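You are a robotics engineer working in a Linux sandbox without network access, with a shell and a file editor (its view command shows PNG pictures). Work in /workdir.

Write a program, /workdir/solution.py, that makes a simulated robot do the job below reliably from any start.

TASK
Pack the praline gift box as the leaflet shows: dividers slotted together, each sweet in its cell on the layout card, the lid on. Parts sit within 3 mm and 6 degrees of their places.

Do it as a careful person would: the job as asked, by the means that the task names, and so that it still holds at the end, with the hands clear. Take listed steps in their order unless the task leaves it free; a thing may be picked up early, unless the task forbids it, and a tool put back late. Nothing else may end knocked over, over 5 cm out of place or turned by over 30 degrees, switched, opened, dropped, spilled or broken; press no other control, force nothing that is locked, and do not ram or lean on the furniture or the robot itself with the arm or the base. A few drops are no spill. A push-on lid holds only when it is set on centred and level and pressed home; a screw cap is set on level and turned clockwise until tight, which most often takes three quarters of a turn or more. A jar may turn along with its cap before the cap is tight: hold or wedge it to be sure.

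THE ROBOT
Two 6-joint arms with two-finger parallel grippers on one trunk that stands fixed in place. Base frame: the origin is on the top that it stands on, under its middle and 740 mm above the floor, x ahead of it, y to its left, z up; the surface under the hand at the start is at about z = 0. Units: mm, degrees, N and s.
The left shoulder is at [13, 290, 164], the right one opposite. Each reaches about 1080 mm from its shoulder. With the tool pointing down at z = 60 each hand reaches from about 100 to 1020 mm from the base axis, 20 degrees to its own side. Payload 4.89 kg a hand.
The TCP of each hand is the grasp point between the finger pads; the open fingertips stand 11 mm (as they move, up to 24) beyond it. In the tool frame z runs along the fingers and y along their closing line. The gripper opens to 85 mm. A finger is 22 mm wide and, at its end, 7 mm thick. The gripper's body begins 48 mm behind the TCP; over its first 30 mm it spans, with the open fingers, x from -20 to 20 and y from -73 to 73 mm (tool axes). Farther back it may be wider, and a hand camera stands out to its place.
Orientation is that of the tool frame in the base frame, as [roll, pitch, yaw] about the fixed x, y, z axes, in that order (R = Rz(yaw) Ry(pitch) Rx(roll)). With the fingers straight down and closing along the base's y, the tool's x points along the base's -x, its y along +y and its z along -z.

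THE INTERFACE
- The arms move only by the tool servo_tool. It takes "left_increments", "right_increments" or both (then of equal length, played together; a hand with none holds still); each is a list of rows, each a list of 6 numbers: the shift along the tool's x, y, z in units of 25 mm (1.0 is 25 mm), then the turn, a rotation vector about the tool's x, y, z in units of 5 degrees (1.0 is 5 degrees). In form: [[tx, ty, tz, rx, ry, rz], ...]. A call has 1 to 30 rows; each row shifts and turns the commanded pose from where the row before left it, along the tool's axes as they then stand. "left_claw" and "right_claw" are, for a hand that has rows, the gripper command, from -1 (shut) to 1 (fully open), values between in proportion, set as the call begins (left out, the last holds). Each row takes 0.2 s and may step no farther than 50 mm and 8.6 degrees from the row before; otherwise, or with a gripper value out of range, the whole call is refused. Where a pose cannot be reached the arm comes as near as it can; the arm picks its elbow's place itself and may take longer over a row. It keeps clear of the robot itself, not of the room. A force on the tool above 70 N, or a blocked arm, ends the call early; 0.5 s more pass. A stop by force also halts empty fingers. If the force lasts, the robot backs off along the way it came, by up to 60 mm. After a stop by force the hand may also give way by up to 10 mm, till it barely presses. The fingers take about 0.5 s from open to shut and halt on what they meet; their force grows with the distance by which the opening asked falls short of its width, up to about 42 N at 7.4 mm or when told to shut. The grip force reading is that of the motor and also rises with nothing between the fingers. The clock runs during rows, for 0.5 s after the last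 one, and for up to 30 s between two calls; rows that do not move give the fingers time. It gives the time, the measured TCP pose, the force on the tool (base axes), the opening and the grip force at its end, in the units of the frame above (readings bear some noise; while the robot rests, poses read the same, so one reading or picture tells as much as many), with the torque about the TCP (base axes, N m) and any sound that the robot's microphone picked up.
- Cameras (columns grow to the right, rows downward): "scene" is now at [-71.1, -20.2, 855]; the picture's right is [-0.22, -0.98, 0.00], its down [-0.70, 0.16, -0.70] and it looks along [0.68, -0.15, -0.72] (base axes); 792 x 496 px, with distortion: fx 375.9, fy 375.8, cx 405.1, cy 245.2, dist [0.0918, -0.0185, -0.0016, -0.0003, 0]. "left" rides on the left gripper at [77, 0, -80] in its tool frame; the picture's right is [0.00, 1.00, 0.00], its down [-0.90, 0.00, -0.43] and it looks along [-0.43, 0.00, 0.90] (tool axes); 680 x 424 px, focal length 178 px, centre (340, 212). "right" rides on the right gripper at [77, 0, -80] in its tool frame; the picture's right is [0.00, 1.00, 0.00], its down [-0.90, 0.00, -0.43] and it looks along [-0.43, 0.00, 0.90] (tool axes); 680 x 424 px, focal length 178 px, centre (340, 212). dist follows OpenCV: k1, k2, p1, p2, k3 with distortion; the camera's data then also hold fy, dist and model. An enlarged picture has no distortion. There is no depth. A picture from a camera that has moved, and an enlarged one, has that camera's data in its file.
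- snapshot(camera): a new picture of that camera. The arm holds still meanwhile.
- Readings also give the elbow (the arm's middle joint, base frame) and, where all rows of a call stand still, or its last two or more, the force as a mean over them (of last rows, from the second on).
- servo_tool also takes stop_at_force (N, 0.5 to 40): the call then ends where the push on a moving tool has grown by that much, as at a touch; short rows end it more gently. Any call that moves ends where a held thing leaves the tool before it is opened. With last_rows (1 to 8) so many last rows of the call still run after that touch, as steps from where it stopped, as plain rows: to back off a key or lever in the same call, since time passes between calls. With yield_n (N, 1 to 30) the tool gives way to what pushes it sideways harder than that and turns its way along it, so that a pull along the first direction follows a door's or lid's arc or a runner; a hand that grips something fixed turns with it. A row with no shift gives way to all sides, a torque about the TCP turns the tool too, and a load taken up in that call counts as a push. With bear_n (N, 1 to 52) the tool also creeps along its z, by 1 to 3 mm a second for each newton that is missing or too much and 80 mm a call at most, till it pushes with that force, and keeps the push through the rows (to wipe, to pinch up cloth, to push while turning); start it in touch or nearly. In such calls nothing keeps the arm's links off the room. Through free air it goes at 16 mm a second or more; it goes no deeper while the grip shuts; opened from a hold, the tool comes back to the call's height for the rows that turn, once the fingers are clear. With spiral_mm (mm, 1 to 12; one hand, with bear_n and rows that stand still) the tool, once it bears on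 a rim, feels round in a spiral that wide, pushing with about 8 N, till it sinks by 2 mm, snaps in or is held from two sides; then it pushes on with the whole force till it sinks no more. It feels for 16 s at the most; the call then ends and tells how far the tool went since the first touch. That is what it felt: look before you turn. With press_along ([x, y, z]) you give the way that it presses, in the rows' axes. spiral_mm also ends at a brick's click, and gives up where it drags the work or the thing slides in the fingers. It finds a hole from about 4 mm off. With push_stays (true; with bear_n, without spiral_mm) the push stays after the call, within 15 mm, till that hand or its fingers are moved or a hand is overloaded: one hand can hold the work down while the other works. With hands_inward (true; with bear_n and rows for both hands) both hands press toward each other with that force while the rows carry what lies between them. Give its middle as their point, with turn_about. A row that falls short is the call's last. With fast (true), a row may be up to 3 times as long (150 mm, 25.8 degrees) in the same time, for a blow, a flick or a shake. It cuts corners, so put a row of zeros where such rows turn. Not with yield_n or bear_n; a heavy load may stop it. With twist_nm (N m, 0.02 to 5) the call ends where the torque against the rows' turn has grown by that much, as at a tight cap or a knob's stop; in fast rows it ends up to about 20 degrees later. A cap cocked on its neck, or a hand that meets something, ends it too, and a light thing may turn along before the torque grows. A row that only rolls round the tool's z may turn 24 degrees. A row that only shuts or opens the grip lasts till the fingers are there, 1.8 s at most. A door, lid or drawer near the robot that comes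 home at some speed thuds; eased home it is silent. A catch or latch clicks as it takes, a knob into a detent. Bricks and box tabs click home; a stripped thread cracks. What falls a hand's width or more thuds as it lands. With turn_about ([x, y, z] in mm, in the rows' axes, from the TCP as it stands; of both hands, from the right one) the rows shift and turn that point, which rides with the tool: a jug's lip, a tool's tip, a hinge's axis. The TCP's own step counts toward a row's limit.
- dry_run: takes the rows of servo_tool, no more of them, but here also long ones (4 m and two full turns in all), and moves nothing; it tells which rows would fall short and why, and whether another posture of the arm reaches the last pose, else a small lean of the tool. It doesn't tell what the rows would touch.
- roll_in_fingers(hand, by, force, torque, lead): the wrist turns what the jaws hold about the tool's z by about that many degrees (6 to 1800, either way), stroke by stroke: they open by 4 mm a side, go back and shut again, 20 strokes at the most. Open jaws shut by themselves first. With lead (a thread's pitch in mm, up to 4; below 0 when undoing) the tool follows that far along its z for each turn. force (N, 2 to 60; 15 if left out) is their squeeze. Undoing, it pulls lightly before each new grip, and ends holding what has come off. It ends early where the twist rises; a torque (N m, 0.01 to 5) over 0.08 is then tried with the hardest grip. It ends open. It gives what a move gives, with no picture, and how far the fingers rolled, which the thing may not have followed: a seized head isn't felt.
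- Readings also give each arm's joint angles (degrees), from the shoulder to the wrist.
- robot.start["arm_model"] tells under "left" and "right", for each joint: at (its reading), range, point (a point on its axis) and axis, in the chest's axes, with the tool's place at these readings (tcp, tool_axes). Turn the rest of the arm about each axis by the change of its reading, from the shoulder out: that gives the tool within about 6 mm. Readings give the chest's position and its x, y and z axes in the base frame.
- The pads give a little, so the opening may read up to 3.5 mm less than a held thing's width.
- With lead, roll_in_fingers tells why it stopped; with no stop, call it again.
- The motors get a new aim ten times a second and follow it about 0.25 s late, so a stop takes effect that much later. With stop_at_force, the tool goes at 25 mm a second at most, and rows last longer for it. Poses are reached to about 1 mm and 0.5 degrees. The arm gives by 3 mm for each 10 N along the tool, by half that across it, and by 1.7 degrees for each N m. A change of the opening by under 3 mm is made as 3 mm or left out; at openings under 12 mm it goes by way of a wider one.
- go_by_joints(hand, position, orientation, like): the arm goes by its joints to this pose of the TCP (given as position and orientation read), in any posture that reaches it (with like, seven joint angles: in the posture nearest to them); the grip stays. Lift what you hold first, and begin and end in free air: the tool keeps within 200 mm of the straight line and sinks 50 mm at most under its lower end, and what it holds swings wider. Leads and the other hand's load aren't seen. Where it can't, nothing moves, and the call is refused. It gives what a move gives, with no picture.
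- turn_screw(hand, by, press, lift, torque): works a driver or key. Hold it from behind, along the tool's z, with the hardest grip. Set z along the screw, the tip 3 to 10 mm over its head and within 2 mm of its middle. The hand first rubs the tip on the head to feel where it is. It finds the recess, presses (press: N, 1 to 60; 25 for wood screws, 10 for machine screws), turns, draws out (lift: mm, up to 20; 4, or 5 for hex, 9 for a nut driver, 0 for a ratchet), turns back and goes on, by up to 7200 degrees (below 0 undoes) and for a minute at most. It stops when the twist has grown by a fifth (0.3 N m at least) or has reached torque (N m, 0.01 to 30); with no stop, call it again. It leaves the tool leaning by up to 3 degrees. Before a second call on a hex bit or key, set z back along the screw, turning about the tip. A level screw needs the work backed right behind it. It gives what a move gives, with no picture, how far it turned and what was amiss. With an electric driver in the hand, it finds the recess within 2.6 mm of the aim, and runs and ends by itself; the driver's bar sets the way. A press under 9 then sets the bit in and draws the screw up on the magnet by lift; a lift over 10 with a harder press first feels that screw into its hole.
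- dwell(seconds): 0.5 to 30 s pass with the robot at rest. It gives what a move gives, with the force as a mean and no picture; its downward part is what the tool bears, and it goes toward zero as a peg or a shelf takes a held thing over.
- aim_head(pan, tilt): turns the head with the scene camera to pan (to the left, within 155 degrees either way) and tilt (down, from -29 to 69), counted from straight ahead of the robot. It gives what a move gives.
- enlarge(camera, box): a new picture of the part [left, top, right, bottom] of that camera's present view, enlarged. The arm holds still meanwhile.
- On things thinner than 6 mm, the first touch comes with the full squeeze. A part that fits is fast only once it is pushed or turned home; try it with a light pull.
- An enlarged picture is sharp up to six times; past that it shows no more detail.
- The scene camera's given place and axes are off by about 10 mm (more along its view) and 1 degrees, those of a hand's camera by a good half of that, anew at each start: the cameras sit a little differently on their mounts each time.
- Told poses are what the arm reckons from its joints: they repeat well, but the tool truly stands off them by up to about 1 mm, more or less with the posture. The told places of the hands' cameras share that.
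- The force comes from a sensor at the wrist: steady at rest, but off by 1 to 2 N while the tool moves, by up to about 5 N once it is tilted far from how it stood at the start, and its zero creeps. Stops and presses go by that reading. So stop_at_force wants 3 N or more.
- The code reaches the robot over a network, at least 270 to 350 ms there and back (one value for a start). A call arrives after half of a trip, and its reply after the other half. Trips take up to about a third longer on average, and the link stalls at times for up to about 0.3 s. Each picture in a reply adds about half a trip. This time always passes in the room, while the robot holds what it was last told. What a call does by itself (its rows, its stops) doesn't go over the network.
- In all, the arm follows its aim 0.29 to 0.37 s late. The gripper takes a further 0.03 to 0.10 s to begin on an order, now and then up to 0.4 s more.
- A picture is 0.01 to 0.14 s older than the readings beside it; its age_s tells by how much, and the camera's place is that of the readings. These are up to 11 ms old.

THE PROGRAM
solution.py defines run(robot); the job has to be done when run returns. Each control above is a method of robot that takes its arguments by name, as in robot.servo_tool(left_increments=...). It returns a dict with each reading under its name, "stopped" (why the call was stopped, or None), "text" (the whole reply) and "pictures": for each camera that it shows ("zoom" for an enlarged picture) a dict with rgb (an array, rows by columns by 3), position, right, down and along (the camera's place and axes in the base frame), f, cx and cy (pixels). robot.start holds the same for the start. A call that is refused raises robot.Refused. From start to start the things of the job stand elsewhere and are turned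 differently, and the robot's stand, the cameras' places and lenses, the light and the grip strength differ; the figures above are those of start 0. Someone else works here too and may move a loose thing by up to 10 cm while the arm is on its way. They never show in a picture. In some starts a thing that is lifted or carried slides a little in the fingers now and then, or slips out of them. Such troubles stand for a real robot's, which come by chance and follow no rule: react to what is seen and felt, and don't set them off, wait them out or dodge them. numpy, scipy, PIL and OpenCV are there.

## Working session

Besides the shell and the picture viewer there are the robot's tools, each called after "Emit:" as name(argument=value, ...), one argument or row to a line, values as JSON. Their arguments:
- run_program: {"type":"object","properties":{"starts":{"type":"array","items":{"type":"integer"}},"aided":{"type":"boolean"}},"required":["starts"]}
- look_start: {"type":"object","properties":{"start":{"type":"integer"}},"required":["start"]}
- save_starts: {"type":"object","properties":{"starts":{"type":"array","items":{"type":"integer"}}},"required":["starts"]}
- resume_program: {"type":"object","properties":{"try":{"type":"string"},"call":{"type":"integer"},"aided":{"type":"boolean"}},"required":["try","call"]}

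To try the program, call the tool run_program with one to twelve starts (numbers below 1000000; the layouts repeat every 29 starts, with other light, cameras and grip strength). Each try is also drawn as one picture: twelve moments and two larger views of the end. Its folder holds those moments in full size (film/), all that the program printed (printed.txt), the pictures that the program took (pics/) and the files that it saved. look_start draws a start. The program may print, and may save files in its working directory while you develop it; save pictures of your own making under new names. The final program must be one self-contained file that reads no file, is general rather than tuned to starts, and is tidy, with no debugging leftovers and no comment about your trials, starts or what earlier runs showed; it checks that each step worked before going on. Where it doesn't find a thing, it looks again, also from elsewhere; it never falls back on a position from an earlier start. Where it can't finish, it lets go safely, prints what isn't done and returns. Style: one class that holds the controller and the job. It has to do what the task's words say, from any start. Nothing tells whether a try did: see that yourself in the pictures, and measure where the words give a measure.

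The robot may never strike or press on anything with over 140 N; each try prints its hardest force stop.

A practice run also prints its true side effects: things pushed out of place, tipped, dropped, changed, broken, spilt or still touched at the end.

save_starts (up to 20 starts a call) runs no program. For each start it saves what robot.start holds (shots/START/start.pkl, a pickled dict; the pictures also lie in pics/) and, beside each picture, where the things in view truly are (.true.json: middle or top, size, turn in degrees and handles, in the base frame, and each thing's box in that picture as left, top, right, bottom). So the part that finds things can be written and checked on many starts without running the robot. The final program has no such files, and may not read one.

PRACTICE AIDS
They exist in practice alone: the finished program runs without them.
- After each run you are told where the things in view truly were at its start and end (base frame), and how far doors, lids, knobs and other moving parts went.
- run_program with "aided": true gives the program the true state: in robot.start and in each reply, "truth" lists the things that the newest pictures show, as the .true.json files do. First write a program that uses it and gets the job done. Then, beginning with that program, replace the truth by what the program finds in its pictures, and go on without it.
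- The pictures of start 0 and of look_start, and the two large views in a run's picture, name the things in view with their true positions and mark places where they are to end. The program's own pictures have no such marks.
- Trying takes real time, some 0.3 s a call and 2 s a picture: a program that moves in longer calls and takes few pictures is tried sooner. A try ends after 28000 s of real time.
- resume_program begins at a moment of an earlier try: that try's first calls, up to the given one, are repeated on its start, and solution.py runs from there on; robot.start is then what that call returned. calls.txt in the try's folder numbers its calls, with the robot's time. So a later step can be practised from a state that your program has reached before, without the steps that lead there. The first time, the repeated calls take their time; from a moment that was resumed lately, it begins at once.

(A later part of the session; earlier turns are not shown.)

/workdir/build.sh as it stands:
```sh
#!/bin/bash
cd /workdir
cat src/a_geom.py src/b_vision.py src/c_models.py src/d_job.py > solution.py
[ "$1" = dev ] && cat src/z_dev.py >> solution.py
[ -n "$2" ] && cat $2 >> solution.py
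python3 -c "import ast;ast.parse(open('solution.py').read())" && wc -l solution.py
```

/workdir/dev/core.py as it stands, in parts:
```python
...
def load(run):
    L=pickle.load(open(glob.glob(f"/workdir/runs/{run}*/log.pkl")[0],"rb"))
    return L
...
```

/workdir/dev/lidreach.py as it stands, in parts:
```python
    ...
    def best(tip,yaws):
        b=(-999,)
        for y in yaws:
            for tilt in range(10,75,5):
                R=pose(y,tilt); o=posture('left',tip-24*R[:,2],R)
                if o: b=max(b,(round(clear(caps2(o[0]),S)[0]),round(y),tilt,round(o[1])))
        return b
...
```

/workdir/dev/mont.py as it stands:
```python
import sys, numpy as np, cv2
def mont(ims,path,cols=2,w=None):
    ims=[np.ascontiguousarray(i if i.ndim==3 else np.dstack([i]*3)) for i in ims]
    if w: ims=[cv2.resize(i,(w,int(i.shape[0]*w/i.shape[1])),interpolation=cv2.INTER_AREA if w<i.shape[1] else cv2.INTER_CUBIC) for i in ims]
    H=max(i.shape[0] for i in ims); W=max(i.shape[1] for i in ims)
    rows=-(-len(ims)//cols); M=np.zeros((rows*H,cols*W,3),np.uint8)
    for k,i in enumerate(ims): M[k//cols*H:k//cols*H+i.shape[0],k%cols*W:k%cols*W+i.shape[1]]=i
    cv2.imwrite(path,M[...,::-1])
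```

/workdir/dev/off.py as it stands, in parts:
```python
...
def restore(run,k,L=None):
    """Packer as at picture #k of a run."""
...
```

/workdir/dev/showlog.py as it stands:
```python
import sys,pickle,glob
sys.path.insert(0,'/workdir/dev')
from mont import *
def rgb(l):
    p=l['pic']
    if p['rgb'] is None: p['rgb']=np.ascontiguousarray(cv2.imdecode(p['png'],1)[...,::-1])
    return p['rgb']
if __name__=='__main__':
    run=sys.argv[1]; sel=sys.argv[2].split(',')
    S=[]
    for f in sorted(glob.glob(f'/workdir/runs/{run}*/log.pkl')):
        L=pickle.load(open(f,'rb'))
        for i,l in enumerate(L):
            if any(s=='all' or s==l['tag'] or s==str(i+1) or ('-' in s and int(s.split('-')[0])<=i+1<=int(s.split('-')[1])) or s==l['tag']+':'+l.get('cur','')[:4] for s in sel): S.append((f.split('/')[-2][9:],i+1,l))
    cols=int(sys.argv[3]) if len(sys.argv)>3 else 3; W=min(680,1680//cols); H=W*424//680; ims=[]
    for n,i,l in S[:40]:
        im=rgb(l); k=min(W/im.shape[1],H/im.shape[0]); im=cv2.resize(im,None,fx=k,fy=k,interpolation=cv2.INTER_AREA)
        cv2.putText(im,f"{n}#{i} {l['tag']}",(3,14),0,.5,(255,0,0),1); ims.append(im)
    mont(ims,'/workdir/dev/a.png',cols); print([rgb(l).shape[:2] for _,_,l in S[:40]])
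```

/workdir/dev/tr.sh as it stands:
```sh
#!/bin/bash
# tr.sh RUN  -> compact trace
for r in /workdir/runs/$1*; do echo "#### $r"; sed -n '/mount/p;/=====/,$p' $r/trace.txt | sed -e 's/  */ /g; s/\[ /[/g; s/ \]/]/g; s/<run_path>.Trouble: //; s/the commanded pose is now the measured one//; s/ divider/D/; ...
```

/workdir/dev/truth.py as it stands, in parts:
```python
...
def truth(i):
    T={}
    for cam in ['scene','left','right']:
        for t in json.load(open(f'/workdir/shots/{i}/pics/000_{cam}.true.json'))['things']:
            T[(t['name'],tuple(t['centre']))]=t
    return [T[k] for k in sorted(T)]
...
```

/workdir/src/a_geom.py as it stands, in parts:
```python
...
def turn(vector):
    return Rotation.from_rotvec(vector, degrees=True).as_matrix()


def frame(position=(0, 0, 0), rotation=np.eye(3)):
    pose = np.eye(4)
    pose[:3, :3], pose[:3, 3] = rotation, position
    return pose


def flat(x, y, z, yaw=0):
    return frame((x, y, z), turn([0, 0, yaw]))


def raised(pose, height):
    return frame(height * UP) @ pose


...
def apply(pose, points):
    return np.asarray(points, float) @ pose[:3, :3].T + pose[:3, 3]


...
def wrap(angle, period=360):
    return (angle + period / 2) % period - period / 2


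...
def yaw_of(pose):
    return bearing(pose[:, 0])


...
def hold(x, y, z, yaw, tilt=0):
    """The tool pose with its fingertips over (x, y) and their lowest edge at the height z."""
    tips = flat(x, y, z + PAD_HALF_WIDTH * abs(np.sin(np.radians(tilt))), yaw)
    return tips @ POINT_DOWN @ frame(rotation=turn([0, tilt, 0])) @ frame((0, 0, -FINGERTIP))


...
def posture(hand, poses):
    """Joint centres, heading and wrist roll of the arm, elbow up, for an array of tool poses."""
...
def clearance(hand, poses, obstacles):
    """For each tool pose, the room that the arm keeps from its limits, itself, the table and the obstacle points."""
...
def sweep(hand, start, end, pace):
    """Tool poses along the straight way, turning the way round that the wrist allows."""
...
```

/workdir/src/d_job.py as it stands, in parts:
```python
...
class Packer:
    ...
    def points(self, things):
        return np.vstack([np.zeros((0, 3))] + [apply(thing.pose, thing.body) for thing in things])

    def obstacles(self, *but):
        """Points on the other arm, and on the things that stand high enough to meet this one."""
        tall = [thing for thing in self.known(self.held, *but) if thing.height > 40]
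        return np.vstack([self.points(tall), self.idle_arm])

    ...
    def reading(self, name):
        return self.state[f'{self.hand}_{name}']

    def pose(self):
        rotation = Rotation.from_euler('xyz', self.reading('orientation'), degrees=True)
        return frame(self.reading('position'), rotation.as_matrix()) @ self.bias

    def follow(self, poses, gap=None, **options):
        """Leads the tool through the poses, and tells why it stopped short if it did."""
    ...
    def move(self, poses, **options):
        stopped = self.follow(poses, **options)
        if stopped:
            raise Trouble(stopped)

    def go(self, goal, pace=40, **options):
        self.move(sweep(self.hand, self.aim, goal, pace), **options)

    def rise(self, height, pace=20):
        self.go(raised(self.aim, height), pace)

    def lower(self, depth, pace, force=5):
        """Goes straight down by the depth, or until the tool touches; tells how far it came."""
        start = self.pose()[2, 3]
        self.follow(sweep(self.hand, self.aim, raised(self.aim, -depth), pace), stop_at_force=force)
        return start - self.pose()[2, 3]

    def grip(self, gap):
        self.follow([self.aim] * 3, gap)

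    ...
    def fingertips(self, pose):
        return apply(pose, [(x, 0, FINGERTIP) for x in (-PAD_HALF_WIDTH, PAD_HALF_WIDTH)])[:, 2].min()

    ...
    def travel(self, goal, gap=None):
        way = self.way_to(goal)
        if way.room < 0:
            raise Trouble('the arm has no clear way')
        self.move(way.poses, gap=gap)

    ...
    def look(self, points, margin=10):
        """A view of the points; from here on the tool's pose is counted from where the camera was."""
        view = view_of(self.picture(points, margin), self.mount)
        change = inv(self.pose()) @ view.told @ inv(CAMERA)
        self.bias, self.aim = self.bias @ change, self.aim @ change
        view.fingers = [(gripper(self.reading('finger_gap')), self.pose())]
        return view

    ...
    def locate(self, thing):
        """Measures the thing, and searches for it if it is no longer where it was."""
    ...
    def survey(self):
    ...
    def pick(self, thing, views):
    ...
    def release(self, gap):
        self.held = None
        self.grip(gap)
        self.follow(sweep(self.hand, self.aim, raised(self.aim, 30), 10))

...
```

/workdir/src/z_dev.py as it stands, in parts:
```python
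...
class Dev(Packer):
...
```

```bash
cd /workdir && python3 dev/sum.py 037 | cut -c1-260; dev/tr.sh 037_start56 140 | awk '/= shortD/{n++} n==2' | head -52 | grep -v "m box 1 True" | cut -c1-120
```

```text
037_start34   marzi: 6.9N STOP@284#108(left) LETGO@353#153(could not measure the marzipan bar) LETGO@422#200(could not measure the marzipan bar) LETGO@486#242(could not measure the marzipan bar) LETGO@550#284(could not measure the marzipan bar) LETGO@615#327(c
037_start56   short: jam@174(25.7>2.4) jam@178(26.2>5.0) LETGO@179#74(the shortD did not go all the way down) STOP@180#74(left) LETGO@213#90(could not measure the shortD) LETGO@245#106(could not measure the shortD) LETGO@277#122(could not measure the shortD) L
037_start60 
037_start61   short: jam@119(26.3>18.1) jam@120(8.2>1.1) jam@128(26.3>17.3) ok[-0.1 -0.2 0.2 -0.1] 
037_start64   short: jam@130(25.5>16.6) ok[-0.1 0. 0.3 -0.1] 
037_start68   blueb: 7.0N NOT#106[0.9 0.2 1.1 -4.8] jam@280(18.8>13.3) LETGO@280#107(the fingers met something over the blueberr) ok[0.8 0.1 0.7 -4.1] 
037_start72   short: jam@128(25.6>20.5) ok[0.1 0.3 -0.2 0.2] 
  marzi: 8.9N STOP@292#113(left) LETGO@332#137(could not measure the marzipan bar) LETGO@366#153(could not measure the marzipan bar) LETGO@400#169(could not measure the marzipan bar) LETGO@434#185(could not measure the marzipan bar) LETGO@468#201(could not mea
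037_start75   short: jam@153(26.0>17.7) ok[0.2 0.1 -0.1 0.] 
  marzi: 8.6N ok[-0.4 -0.4 -0.2 -0.2] ok[-0.5 -1. 0.2 -0.1] ok[-0.3 0.9 0.3 0.1] ok[0.1 -0.1 0.1 0.1] ok[0.1 -1.1 0.3 0.1] ok[0.2 -0.4 -0.3 -0.] ok[-0.6 0. 0.8 -0.7] ok[0.1 0.4 1.3 -0.] ok[0.2 -0.2 -0.1 -0.] ok[-0.2 -0.7 -1.2 -0.] NOT#121[-0.7 -0.2 1.3 5.3] 
  lid: slide [-22. 39.] swing -7@346#125 ok[-0. 0.1 0.2 0.2]
[130 #59] ===== shortD
[134 #61] recog shortD 0.81 err [0. -1.3 0.2 0.]
[134 #61] m shortD 2 True 0.88 moved [0.1 -0.6 0. 0.2] err [0.1 -1.9 0.2 0.2] slant 1.5
[134 #61] face shortD [1.21 0.1] err [0.1 -1.9 0.2 0.2]
[134 #61] grip shortD [30. -0. 35.] lean 10 room 24
[137 #62] m shortD 1 True 0.84 moved [0.5 -0.1 0. -0.1] err [0.6 -1.9 0.2 0.1] 
[141 #62] lower 15.9 -> 15.2 [0.4, 0.3, 0.2]
[142 #62] gap 0 -> 2.0 21.1
[146 #63] m box 1 False 0.01 moved [-0.5 0.7 0. 0.6] err [-65.6 23.7 0.2 3.4] 
[151 #65] m box 2 False 0.06 moved [-7.5 9.4 -4.1 -1.2] err [-73. 32. -3.9 1.6] slant 9.3
[154 #66] spot box 0.92 err [-0.4 -0.6 0.2 0.6]; 0.92 err [-0.4 -0.6 0.2 0.6]
[155 #67] recog box 0.94 err [-0.4 -0.7 0.2 0.6]
[159 #69] m box 2 True 0.90 moved [0.6 -0.1 0.1 -0.1] err [0.1 -0.8 0.3 0.5] slant 0.1
[161 #70] inhand 2.0 20.2 0.99 slid [-0. -0.2 0. -0. -0. 0.] err [-1.8 -0.7 12.7 -0.1] TILT 8
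[167 #71] inhand 2.0 21.0 0.99 slid [0. 0.1 0. 0. -0. -0.] err [-1.4 -0.3 12. 0.6] TILT 8
[171 #72] inhand 2.0 21.1 0.98 slid [0. -0. 0. 0. -0. -0.] err [-1.2 -1. 12.4 0.3] TILT 8
[173 #73] inhand 2.0 20.8 0.99 slid [0. -0. -0. 0. -0. 0.] err [-1.2 -0.6 12. -0.2] TILT 9
[173 #73] set_down off [0.2 0. 22.7 -0.2 -0.2 -0.]
[174 #73] lower 25.7 -> 2.4 [-0.2, 0.6, 2.4]
[177 #74] inhand 2.0 21.2 0.98 slid [0. -0. 0. 0. -0. -0.] err [-1.1 -0.8 12.6 -0.2] TILT 9
[177 #74] set_down off [0.4 -0.1 23.2 0.2 -0.3 0.]
[178 #74] lower 26.2 -> 5.0 [-0.4, 0.6, 0.5]
[179 #74] LET GO the shortD did not go all the way down
[180 #74] STOP stopped in row 30 (left hand): the held thing left the tool; 
[186 #76] recog shortD 0.62 err [0.3 5.5 5.2 -0.3] TILT 131
[186 #76] m shortD 2 False 0.26 moved [1.5 -2.6 18.7 3.1] err [1.8 2.9 23.9 2.8] TILT 131 slant 4.8
[189 #77] spot shortD 0.63 err [-37.3 -36.4 -0.8 -91.6] TILT 4; 0.63 err [3.3 18.8 -0.8 -90.5] TILT 4
[190 #78] recog shortD 0.63 err [-37. -36.3 -0.8 -90.6] TILT 4
[196 #80] m shortD 2 False 0.09 moved [3. -0. 1.4 1.] err [-37.1 -39.3 0.6 -89.6] TILT 4 slant 2.0
[198 #81] spot shortD 0.68 err [0.7 4.7 5.2 0.1] TILT 131; 0.68 err [0.7 4.2 5.2 -0.4] TILT 131
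[199 #82] recog shortD 0.67 err [1. 5.7 5.2 -1.8] TILT 131
[203 #84] m shortD 2 False 0.24 moved [-6.2 7.1 20.1 5.6] err [-5. 13. 25.3 3.8] TILT 131 slant 25.6
[205 #85] spot shortD 0.68 err [-37.3 -34.8 -0.8 -91.1] TILT 4; 0.62 err [3.4 18.4 -0.8 -90.1] TILT 4
[206 #86] recog shortD 0.69 err [-37.4 -34.7 -0.8 -88.7] TILT 4
[210 #88] m shortD 2 False 0.22 moved [9.3 -0.4 1.2 -0.8] err [-37.5 -44. 0.4 -89.5] TILT 4 slant 1.5
[212 #89] spot shortD 0.68 err [0.5 4.3 5.2 -0.4] TILT 131; 0.68 err [0.6 3.9 5.2 -0.4] TILT 131
[213 #90] recog shortD 0.68 err [1.2 5.3 5.2 -1.8] TILT 131
[213 #90] LET GO could not m the shortD
[219 #92] recog shortD 0.84 err [-0.5 -5.7 5.2 -3.1] TILT 131
[219 #92] m shortD 2 False 0.41 moved [-0.5 12.3 -1.6 1.2] err [-0.3 6.6 3.6 -1.7] TILT 131 slant 44.8
[221 #93] spot shortD 0.62 err [-37.3 -35.6 -0.8 -91.6] TILT 4; 0.62 err [3.6 18.7 -0.8 -90.5] TILT 4
[222 #94] recog shortD 0.66 err [-37. -35.4 -0.8 -90.6] TILT 4
[228 #96] m shortD 2 False 0.17 moved [4.5 0. 1.4 1.] err [-37. -39.9 0.6 -89.6] TILT 4 slant 2.0
[230 #97] spot shortD 0.69 err [0.5 5. 5.2 -0.4] TILT 131; 0.69 err [0.1 4.2 5.2 -0.4] TILT 131
[231 #98] recog shortD 0.68 err [0.6 4.9 5.2 0.1] TILT 131
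[235 #100] m shortD 2 False 0.21 moved [-5.8 8.1 19.7 3.7] err [-5.3 13. 24.9 3.8] TILT 131 slant 25.8
[237 #101] spot shortD 0.63 err [3.4 18.4 -0.8 -91.] TILT 4; 0.55 err [-0.4 -0.4 5.2 -7.5] TILT 131
```

```bash
cd /workdir && python3 - <<'E'
import sys; sys.path.insert(0,'dev')
from showlog import *
ims=[]
for run,ks in (('037_start34',(109,110,111)),('037_start72',(114,115,116)),('037_start56',(75,76,77))):
    L=pickle.load(open(f'/workdir/runs/{run}/log.pkl','rb'))
    for k in ks:
        im=cv2.resize(rgb(L[k-1]),(500,312),interpolation=cv2.INTER_AREA); cv2.putText(im,f'{run[9:]}#{k}',(3,14),0,.5,(255,0,0),1); ims.append(im)
    print([{a:b for a,b in t.items() if a not in('box','handles')} for t in L[ks[0]-1]['truth'] if t['name']==L[ks[0]-1]['cur'] and t['tilt']>5])
mont(ims,'dev/a.png',3)
E
```

```text
[{'name': 'marzipan bar', 'centre': [315.0, -59.0, 13.0], 'size': [100.0, 20.0, 24.0], 'yaw': -88.0, 'tilt': 90, 'foot_top_z': [3.0, 23.0]}]
[{'name': 'marzipan bar', 'centre': [713.0, 497.0, 26.0], 'size': [100.0, 20.0, 24.0], 'yaw': 131.0, 'tilt': 17, 'foot_top_z': [0.0, 52.0]}]
[{'name': 'short divider', 'centre': [850.0, 300.0, 11.0], 'size': [90.0, 2.0, 20.0], 'yaw': 50.0, 'tilt': 131, 'foot_top_z': [0.0, 21.0]}]
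```

View /workdir/dev/a.png

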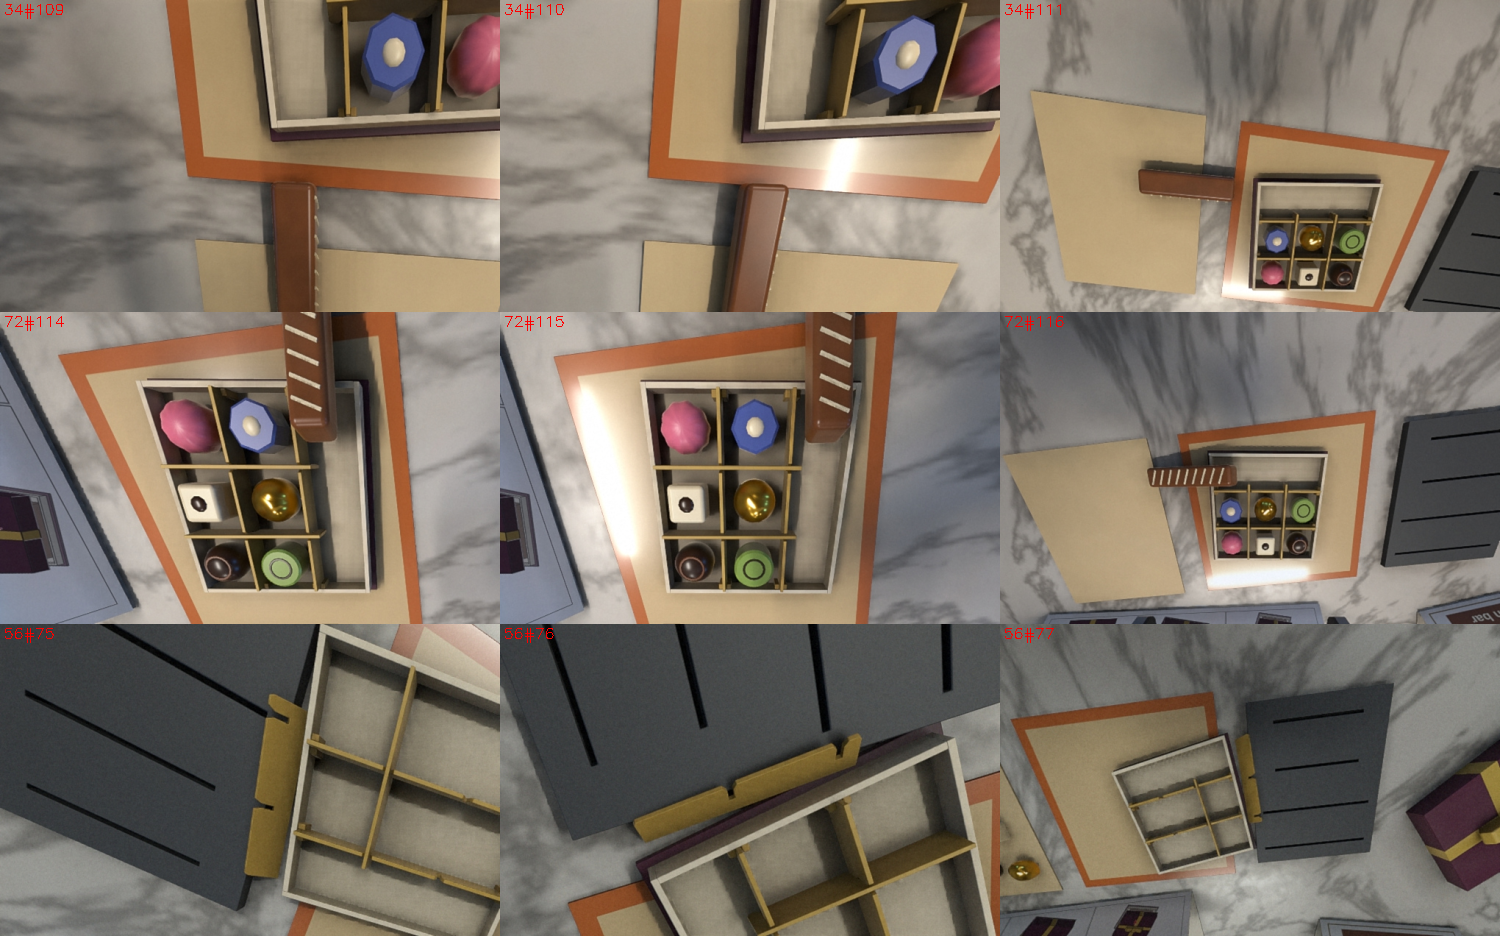

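```bash
cd /workdir
python3 - <<'E'
import pickle
L=pickle.load(open('/workdir/runs/037_start60/log.pkl','rb'))
seen=set()
print([(i+1,l['n'],l['tag'],l['cur'][:6]) for i,l in enumerate(L) if l['tag']=='inspect' and L[i-1]['cur']!=l['cur']])
E
cd dev; cat > p1.py <<'E'
def tr(d,name,near,tag):
    d.look(near[None],60); c=[t for t in d.truth.get(name,[])]; t=min(c,key=lambda t:norm(np.array(t['centre'])-near)); print(tag,t['centre'],t['yaw'],'tilt',t['tilt'],t['foot_top_z'],d.reading('finger_gap'),d.reading('grip_force'),d.reading('force')); return t
def run(robot):
    d=Dev(robot); d.survey()
    try: probe(d)
    finally:
        for l in d.log: l['pic'] = dict(l['pic'], rgb=None, png=cv2.imencode('.jpg', l['pic']['rgb'][..., ::-1])[1])
        pickle.dump(d.log, open('log.pkl', 'wb')); open('trace.txt','w').write('\n'.join(d.lines))
def touch(d,x,y,yaw,gap,z0=8):
    d.travel(hold(x,y,z0+d.table,yaw),gap); d.lower(z0+4,1,3); z=d.fingertips(d.pose()); return z
E
cat > p2.py <<'E'
def probe(d):
    th=d.dividers[2]; d.cur=th.name; views=d.locate(th); d.pick(th,views)
    R=d.rack.pose
    if apply(inv(R),d.leaflet.pose[:3,3])[1]<0: R=R@flat(0,0,0,180)
    R[2,3]=d.table
    spot=R@flat(0,-150,3)
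    spot=spot@flat(0,0,0,180*round(wrap(yaw_of(th.pose)-yaw_of(spot))/180))
    d.travel(raised(spot,15)@inv(th.in_hand)); d.go(raised(spot,8)@frame(rotation=turn([35,0,0]))@inv(th.in_hand),5); d.release(30)
    th.pose=spot; t=tr(d,th.name,spot[:3,3],'dropped')
    e=d.box.pose[:3,3]-tp_(d); print('told-true',e)
    yaw=yaw_of(d.aim)+wrap(t['yaw']-yaw_of(d.aim),180); x,y=np.array(t['centre'][:2])+e[:2]
    z=touch(d,x,y,yaw,32); print('touch',z,d.table,d.reading('force'))
    d.grip(17); print('grip',d.reading('finger_gap'),d.reading('grip_force'),d.reading('force'))
    d.rise(20,4); tr(d,th.name,spot[:3,3],'lifted')
    a=R@flat(0,-90-10-14,0); yaw=yaw+wrap(yaw_of(a)-yaw,180)
    d.go(hold(*a[:2,3],20,yaw),10); d.lower(25,1,3); d.grip(28); d.rise(20,10); t=tr(d,th.name,a[:3,3],'laid')
    b=R@flat(0,-90-14-20-7-6,0); z=touch(d,*b[:2,3],yaw,0); d.rise(0.6)
    way=R[:3,1]; loc=(d.aim[:3,:3].T@way).tolist()
    d.follow(sweep(d.hand,d.aim,frame(24*way)@d.aim,1),stop_at_force=3); print('pushed',apply(inv(R),d.pose()[:3,3]),d.reading('force'))
    tr(d,th.name,a[:3,3],'at wall')
    for k in range(3):
        d.aim=d.pose(); d.follow([d.aim]*3+sweep(d.hand,d.aim,raised(d.aim,5),0.4),bear_n=3,press_along=loc); print('flip',apply(inv(R),d.pose()[:3,3]),d.reading('force')); tr(d,th.name,a[:3,3],'flip')
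    d.aim=d.pose(); d.follow(sweep(d.hand,d.aim,frame(20*way)@d.aim,1),stop_at_force=3); print('pushed',apply(inv(R),d.pose()[:3,3]),d.reading('force'))
    tr(d,th.name,a[:3,3],'end'); d.go(frame(-5*way)@d.aim,1); d.rise(40); tr(d,th.name,a[:3,3],'free')
def tp_(d):
    d.look(d.points([d.box])); return np.array(d.truth['gift box'][0]['centre'])
E
```

```text
[(61, 90, 'inspect', 'long d'), (81, 151, 'inspect', 'short '), (97, 201, 'inspect', 'dark p'), (104, 224, 'inspect', 'white '), (110, 245, 'inspect', 'raspbe'), (117, 266, 'inspect', 'pistac'), (123, 285, 'inspect', 'foiled'), (130, 309, 'inspect', 'bluebe'), (137, 330, 'inspect', 'marzip'), (149, 367, 'inspect', 'lid')]
```

```bash
cd /workdir/dev && python3 mkres.py 037_start60 80 && cat p1.py p2.py >> res.py && cd .. && ./build.sh dev dev/res.py
```

```text
resume call 149 packed 2 held None
1489 solution.py
```

Emit:
resume_program(
  try="037_start60",
  call=149,
  aided=true,
)

```text
start 60: the program crashed; ended at 371 s after 15 calls; force stops 0; side effects: pb cross1 is still touched; picture: runs/038_start60/film.png
truly, at the start (base frame, mm): gift box middle [765.0, -201.0, 11.0], turned 91.0 degrees; long divider middle [728.0, -415.0, 15.0], turned 90.0 degrees; short divider middle [816.0, -415.0, 15.0], turned 90.0 degrees; long divider middle [684.0, -415.0, 15.0], turned 90.0 degrees; short divider middle [772.0, -415.0, 15.0], turned 90.0 degrees; dark praline middle [690.0, 24.0, 16.0], turned 88.0 degrees; white praline middle [734.0, -18.0, 15.0], turned 97.0 degrees; raspberry praline middle [761.0, 76.0, 16.0], turned 97.0 degrees; pistachio praline middle [809.0, 103.0, 15.0], turned 90.0 degrees; foiled praline middle [692.0, -29.0, 16.0], turned 90.0 degrees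; blueberry praline middle [759.0, 27.0, 15.0], turned 84.0 degrees; marzipan bar middle [809.0, 23.0, 15.0], turned 93.0 degrees; ribboned lid middle [743.0, -599.0, 26.0], turned 81.0 degrees; layout card middle [559.0, -468.0, 89.0], turned 103.0 degrees; praline leaflet middle [490.0, -60.0, 133.0], turned 93.0 degrees
truly, at the end (base frame, mm): gift box middle [766.0, -201.0, 11.0], turned 91.0 degrees; long divider middle [790.0, -201.0, 16.0], turned 91.0 degrees; short divider middle [816.0, -415.0, 15.0], turned 90.0 degrees; long divider middle [748.0, -202.0, 16.0], turned 91.0 degrees; short divider middle [904.0, -422.0, 36.0], turned 90.0 degrees; dark praline middle [690.0, 24.0, 16.0], turned 88.0 degrees; white praline middle [734.0, -18.0, 15.0], turned 97.0 degrees; raspberry praline middle [761.0, 76.0, 16.0], turned 97.0 degrees; pistachio praline middle [809.0, 103.0, 15.0], turned 90.0 degrees; foiled praline middle [692.0, -29.0, 16.0], turned 90.0 degrees; blueberry praline middle [759.0, 27.0, 15.0], turned 84.0 degrees; marzipan bar middle [809.0, 23.0, 15.0], turned 93.0 degrees; ribboned lid middle [743.0, -599.0, 26.0], turned 81.0 degrees; layout card middle [559.0, -468.0, 89.0], turned 103.0 degrees
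Traceback (most recent call last):
  File "solution.py", line 1458, in run
    try: probe(d)
         ~~~~~^^^
  File "solution.py", line 1471, in probe
    d.travel(raised(spot,15)@inv(th.in_hand)); d.go(raised(spot,8)@frame(rotation=turn([35,0,0]))@inv(th.in_hand),5); d.release(30)
                                               ~~~~^^^^^^^^^^^^^^^^^^^^^^^^^^^^^^^^^^^^^^^^^^^^^^^^^^^^^^^^^^^^^^^^^
  File "solution.py", line 815, in go
    self.move(sweep(self.hand, self.aim, goal, pace), **options)
    ~~~~~~~~~^^^^^^^^^^^^^^^^^^^^^^^^^^^^^^^^^^^^^^^^^^^^^^^^^^^
  File "solution.py", line 812, in move
    raise Trouble(stopped)
<run_path>.Trouble: stopped in row 3 (right hand): the arm was blocked (upper arm on something outside); the commanded pose is now the measured one
```

```bash
cd /workdir/dev && cat > firsts.py <<'E'
import pickle,sys,glob
L=pickle.load(open(glob.glob(f'/workdir/runs/{sys.argv[1]}/log.pkl')[0],'rb'))
print([(i,L[i-1]['n'],l['cur'][:6]) for i,l in enumerate(L) if L[i-1]['cur']!=l['cur'] and i])
E
python3 firsts.py 037_start61; sed -i 's/\[1\]<0: R=R@flat(0,0,0,180)/[1]>0: R=R@flat(0,0,0,180)/; s/R@flat(0,-150,3)/R@flat(0,-140,3)/' p2.py; K=$(python3 firsts.py 037_start61 | python3 -c "print([k for k,n,c in eval(input()) if c=='short '][0])"); python3 mkres.py 037_start61 $K && cat p1.py p2.py >> res.py && cd .. && ./build.sh dev dev/res.py
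```

```text
[(39, 57, 'long d'), (52, 106, 'short '), (67, 162, 'dark p'), (74, 183, 'white '), (81, 205, 'raspbe'), (88, 229, 'pistac'), (95, 251, 'foiled'), (101, 270, 'bluebe'), (108, 292, 'marzip'), (116, 318, 'lid')]
resume call 106 packed 2 held None
1489 solution.py
```

Emit:
resume_program(
  try="037_start61",
  call=106,
  aided=true,
)

```text
start 61: the program crashed; ended at 250 s after 19 calls; force stops 0; side effects: none; picture: runs/039_start61/film.png
truly, at the start (base frame, mm): gift box middle [363.0, 52.0, 11.0], turned -88.0 degrees; long divider middle [372.0, 265.0, 15.0], turned -90.0 degrees; short divider middle [284.0, 265.0, 15.0], turned -90.0 degrees; long divider middle [416.0, 265.0, 15.0], turned -90.0 degrees; short divider middle [328.0, 265.0, 15.0], turned -90.0 degrees; dark praline middle [415.0, -176.0, 16.0], turned -90.0 degrees; white praline middle [363.0, -139.0, 15.0], turned -88.0 degrees; raspberry praline middle [413.0, -230.0, 16.0], turned -99.0 degrees; pistachio praline middle [360.0, -242.0, 15.0], turned -65.0 degrees; foiled praline middle [410.0, -110.0, 16.0], turned -89.0 degrees; blueberry praline middle [365.0, -186.0, 15.0], turned -100.0 degrees; marzipan bar middle [300.0, -167.0, 15.0], turned -93.0 degrees; ribboned lid middle [299.0, 455.0, 26.0], turned -115.0 degrees; praline leaflet middle [605.0, -25.0, 133.0], turned -95.0 degrees; layout card middle [520.0, 438.0, 89.0], turned -98.0 degrees; stamp leaflet middle [952.0, 600.0, 133.0], turned 90.0 degrees
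truly, at the end (base frame, mm): gift box middle [363.0, 52.0, 11.0], turned -88.0 degrees; long divider middle [339.0, 51.0, 16.0], turned -88.0 degrees; short divider middle [284.0, 265.0, 15.0], turned -90.0 degrees; long divider middle [382.0, 52.0, 16.0], turned -88.0 degrees; short divider middle [480.0, 262.0, 1.0], turned -92.0 degrees; dark praline middle [415.0, -176.0, 16.0], turned -90.0 degrees; white praline middle [363.0, -139.0, 15.0], turned -88.0 degrees; raspberry praline middle [413.0, -230.0, 16.0], turned -99.0 degrees; pistachio praline middle [360.0, -242.0, 15.0], turned -65.0 degrees; foiled praline middle [410.0, -110.0, 16.0], turned -89.0 degrees; blueberry praline middle [365.0, -186.0, 15.0], turned -100.0 degrees; marzipan bar middle [300.0, -167.0, 15.0], turned -93.0 degrees; ribboned lid middle [299.0, 455.0, 26.0], turned -115.0 degrees; layout card middle [520.0, 438.0, 89.0], turned -98.0 degrees; praline leaflet middle [605.0, -25.0, 133.0], turned -95.0 degrees
dropped [480.0, 262.0, 1.0] -92.0 tilt 90 [0.0, 2.0] 30.0 0.0 [-0.4, -0.9, -1.0]
told-true [ 0.8  -0.27 -8.19]
Traceback (most recent call last):
  File "solution.py", line 1458, in run
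    try: probe(d)
         ~~~~~^^^
  File "solution.py", line 1475, in probe
    z=touch(d,x,y,yaw,32); print('touch',z,d.table,d.reading('force'))
  File "solution.py", line 1463, in touch
    d.travel(hold(x,y,z0+d.table,yaw),gap); d.lower(z0+4,1,3); z=d.fingertips(d.pose()); return z
    ~~~~~~~~^^^^^^^^^^^^^^^^^^^^^^^^^^^^^^
  File "solution.py", line 875, in travel
    raise Trouble('the arm has no clear way')
<run_path>.Trouble: the arm has no clear way
```

```bash
cd /workdir/dev && python3 - <<'E'
s=open('p2.py').read()
s=s.replace("    z=touch(d,x,y,yaw,32)","    rm=clearance(d.hand,[hold(x,y,1,yaw+k) for k in (0,180)],d.obstacles()); print('room',rm); yaw+=180*rm.argmax()\n    z=touch(d,x,y,yaw,32)")
open('p2.py','w').write(s)
E
cat > w8.py <<'E'
from off import *
for run,k in (('037_start61',52),('037_start68',52),('037_start64',52),('037_start60',80)):
    p,v,L=restore(run,k); R=p.rack.pose
    print(run,[[clearance(p.hand,[hold(*apply(R,(0,y,0))[:2],1,yaw_of(R)+k)],p.obstacles())[0].round() for k in (0,180)] for y in (-135,-105,105,135)], apply(inv(R),p.leaflet.pose[:3,3])[1].round())
E
python3 w8.py; python3 firsts.py 037_start64
```

```text
037_start61 [[np.float64(-10.0), np.float64(33.0)], [np.float64(16.0), np.float64(36.0)], [np.float64(-10.0), np.float64(-10.0)], [np.float64(-27.0), np.float64(-27.0)]] -166.0
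037_start68 [[np.float64(-14.0), np.float64(-14.0)], [np.float64(11.0), np.float64(11.0)], [np.float64(-34.0), np.float64(-34.0)], [np.float64(-48.0), np.float64(-48.0)]] -181.0
037_start64 [[np.float64(-43.0), np.float64(-43.0)], [np.float64(-49.0), np.float64(-49.0)], [np.float64(24.0), np.float64(24.0)], [np.float64(-2.0), np.float64(-2.0)]] 136.0
037_start60 [[np.float64(36.0), np.float64(36.0)], [np.float64(36.0), np.float64(36.0)], [np.float64(-4.0), np.float64(-4.0)], [np.float64(-16.0), np.float64(-16.0)]] 167.0
[(39, 59, 'long d'), (56, 114, 'short '), (68, 158, 'dark p'), (74, 178, 'white '), (80, 197, 'raspbe'), (86, 216, 'pistac'), (93, 239, 'foiled'), (99, 259, 'bluebe'), (105, 279, 'marzip'), (113, 307, 'lid')]
```

```bash
cd /workdir/dev && cat > p2.py <<'E'
def probe(d):
    th=d.dividers[2]; d.cur=th.name; views=d.locate(th); d.pick(th,views)
    spot=flat(*apply(d.box.pose,(-100,0,0)),yaw_of(d.box.pose)+90)
    d.travel(raised(spot,15)@inv(th.in_hand)); d.go(raised(spot,8)@frame(rotation=turn([25,0,0]))@inv(th.in_hand),5); d.release(30)
    th.pose=spot; t=tr(d,th.name,spot[:3,3],'dropped')
    e=d.box.pose[:3,3]-tp_(d)
    yaw=yaw_of(d.aim)+wrap(t['yaw']-yaw_of(d.aim),180); x,y=np.array(t['centre'][:2])+e[:2]
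    z=touch(d,x,y,yaw,30,10); print('touch',z,d.table,d.reading('force'))
    d.grip(17.5); print('grip',d.reading('finger_gap'),d.reading('grip_force'),d.reading('force'))
    d.rise(20,4); tr(d,th.name,spot[:3,3],'lifted')
    d.rise(300,20); low=d.aim; best=None
    for b in range(0,360,15):
        for s in (0,180):
            T=flat(380,150,300,b)@frame(rotation=turn([0,75,0]))@flat(0,0,0,90+s)
            W=sweep(d.hand,low,T,20); r=clearance(d.hand,W,d.obstacles()).min(); a=posture(d.hand,T[None]); sing=abs(T[:3,2]@a.inward[0])
            if sing<0.8 and (best is None or r>best[0]): best=(r,b,s,W,T)
    print('room',best[:3],best[4][:3,1:3].T); d.move(best[3]); tr(d,th.name,d.fingertips(d.aim)*0+d.aim[:3,3],'up')
    d.follow([d.aim]*5,24); tr(d,th.name,d.aim[:3,3],'opened')
    d.follow([d.aim]*5,0); tr(d,th.name,d.aim[:3,3],'shut')
    d.go(low,20); t=tr(d,th.name,d.aim[:3,3],'down'); print(apply(inv(d.pose()),t['centre']))
    d.go(hold(*spot[:2,3],25,yaw_of(d.aim)),20); d.lower(30,1,8); d.release(20); tr(d,th.name,spot[:3,3],'stood')
def tp_(d):
    d.look(d.points([d.box])); return np.array(d.truth['gift box'][0]['centre'])
E
python3 mkres.py 037_start61 52 && cat p1.py p2.py >> res.py && cd .. && ./build.sh dev dev/res.py
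```

```text
resume call 106 packed 2 held None
1486 solution.py
```

Emit:
resume_program(
  try="037_start61",
  call=106,
  aided=true,
)

```text
start 61: the program ran to its end; ended at 289 s after 39 calls; force stops 0; side effects: none; picture: runs/040_start61/film.png
truly, at the start (base frame, mm): gift box middle [363.0, 52.0, 11.0], turned -88.0 degrees; long divider middle [372.0, 265.0, 15.0], turned -90.0 degrees; short divider middle [284.0, 265.0, 15.0], turned -90.0 degrees; long divider middle [416.0, 265.0, 15.0], turned -90.0 degrees; short divider middle [328.0, 265.0, 15.0], turned -90.0 degrees; dark praline middle [415.0, -176.0, 16.0], turned -90.0 degrees; white praline middle [363.0, -139.0, 15.0], turned -88.0 degrees; raspberry praline middle [413.0, -230.0, 16.0], turned -99.0 degrees; pistachio praline middle [360.0, -242.0, 15.0], turned -65.0 degrees; foiled praline middle [410.0, -110.0, 16.0], turned -89.0 degrees; blueberry praline middle [365.0, -186.0, 15.0], turned -100.0 degrees; marzipan bar middle [300.0, -167.0, 15.0], turned -93.0 degrees; ribboned lid middle [299.0, 455.0, 26.0], turned -115.0 degrees; praline leaflet middle [605.0, -25.0, 133.0], turned -95.0 degrees; layout card middle [520.0, 438.0, 89.0], turned -98.0 degrees; stamp leaflet middle [952.0, 600.0, 133.0], turned 90.0 degrees
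truly, at the end (base frame, mm): gift box middle [364.0, 52.0, 11.0], turned -88.0 degrees; long divider middle [340.0, 51.0, 16.0], turned -88.0 degrees; short divider middle [284.0, 265.0, 15.0], turned -90.0 degrees; long divider middle [382.0, 52.0, 16.0], turned -88.0 degrees; short divider middle [361.0, 141.0, 3.0], turned 2.0 degrees; dark praline middle [415.0, -176.0, 16.0], turned -90.0 degrees; white praline middle [363.0, -139.0, 15.0], turned -88.0 degrees; raspberry praline middle [413.0, -230.0, 16.0], turned -99.0 degrees; pistachio praline middle [360.0, -242.0, 15.0], turned -65.0 degrees; foiled praline middle [410.0, -110.0, 16.0], turned -89.0 degrees; blueberry praline middle [365.0, -186.0, 15.0], turned -100.0 degrees; marzipan bar middle [300.0, -167.0, 15.0], turned -93.0 degrees; ribboned lid middle [299.0, 455.0, 26.0], turned -115.0 degrees; praline leaflet middle [605.0, -25.0, 133.0], turned -95.0 degrees; layout card middle [520.0, 438.0, 89.0], turned -98.0 degrees
dropped [361.0, 142.0, 3.0] 2.0 tilt 90 [2.0, 4.0] 30.0 0.0 [0.6, -0.7, -1.4]
touch 14.352878567988515 0.8064846773015488 [0.8, -0.8, 1.8]
grip 18.0 0.0 [0.5, -0.1, -0.6]
lifted [361.0, 142.0, 3.0] 2.0 tilt 90 [2.0, 4.0] 18.0 0.1 [-0.2, -0.3, -0.9]
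room (np.float64(96.0), 90, 0) [[-0.   -0.26  0.97]
 [ 0.    0.97  0.26]]
up [361.0, 142.0, 3.0] 2.0 tilt 90 [2.0, 4.0] 18.0 0.0 [2.5, 0.3, -2.8]
opened [361.0, 142.0, 3.0] 2.0 tilt 90 [2.0, 4.0] 24.0 0.0 [2.7, -0.1, -2.8]
shut [361.0, 142.0, 3.0] 2.0 tilt 90 [2.0, 4.0] 0.0 18.8 [2.5, 0.0, -2.7]
down [361.0, 142.0, 3.0] 2.0 tilt 90 [2.0, 4.0] 0.0 19.4 [0.2, -0.2, -0.4]
[ -1.13   2.99 354.14]
stood [361.0, 141.0, 3.0] 2.0 tilt 90 [2.0, 4.0] 19.9 0.1 [0.0, -0.1, -0.8]
```

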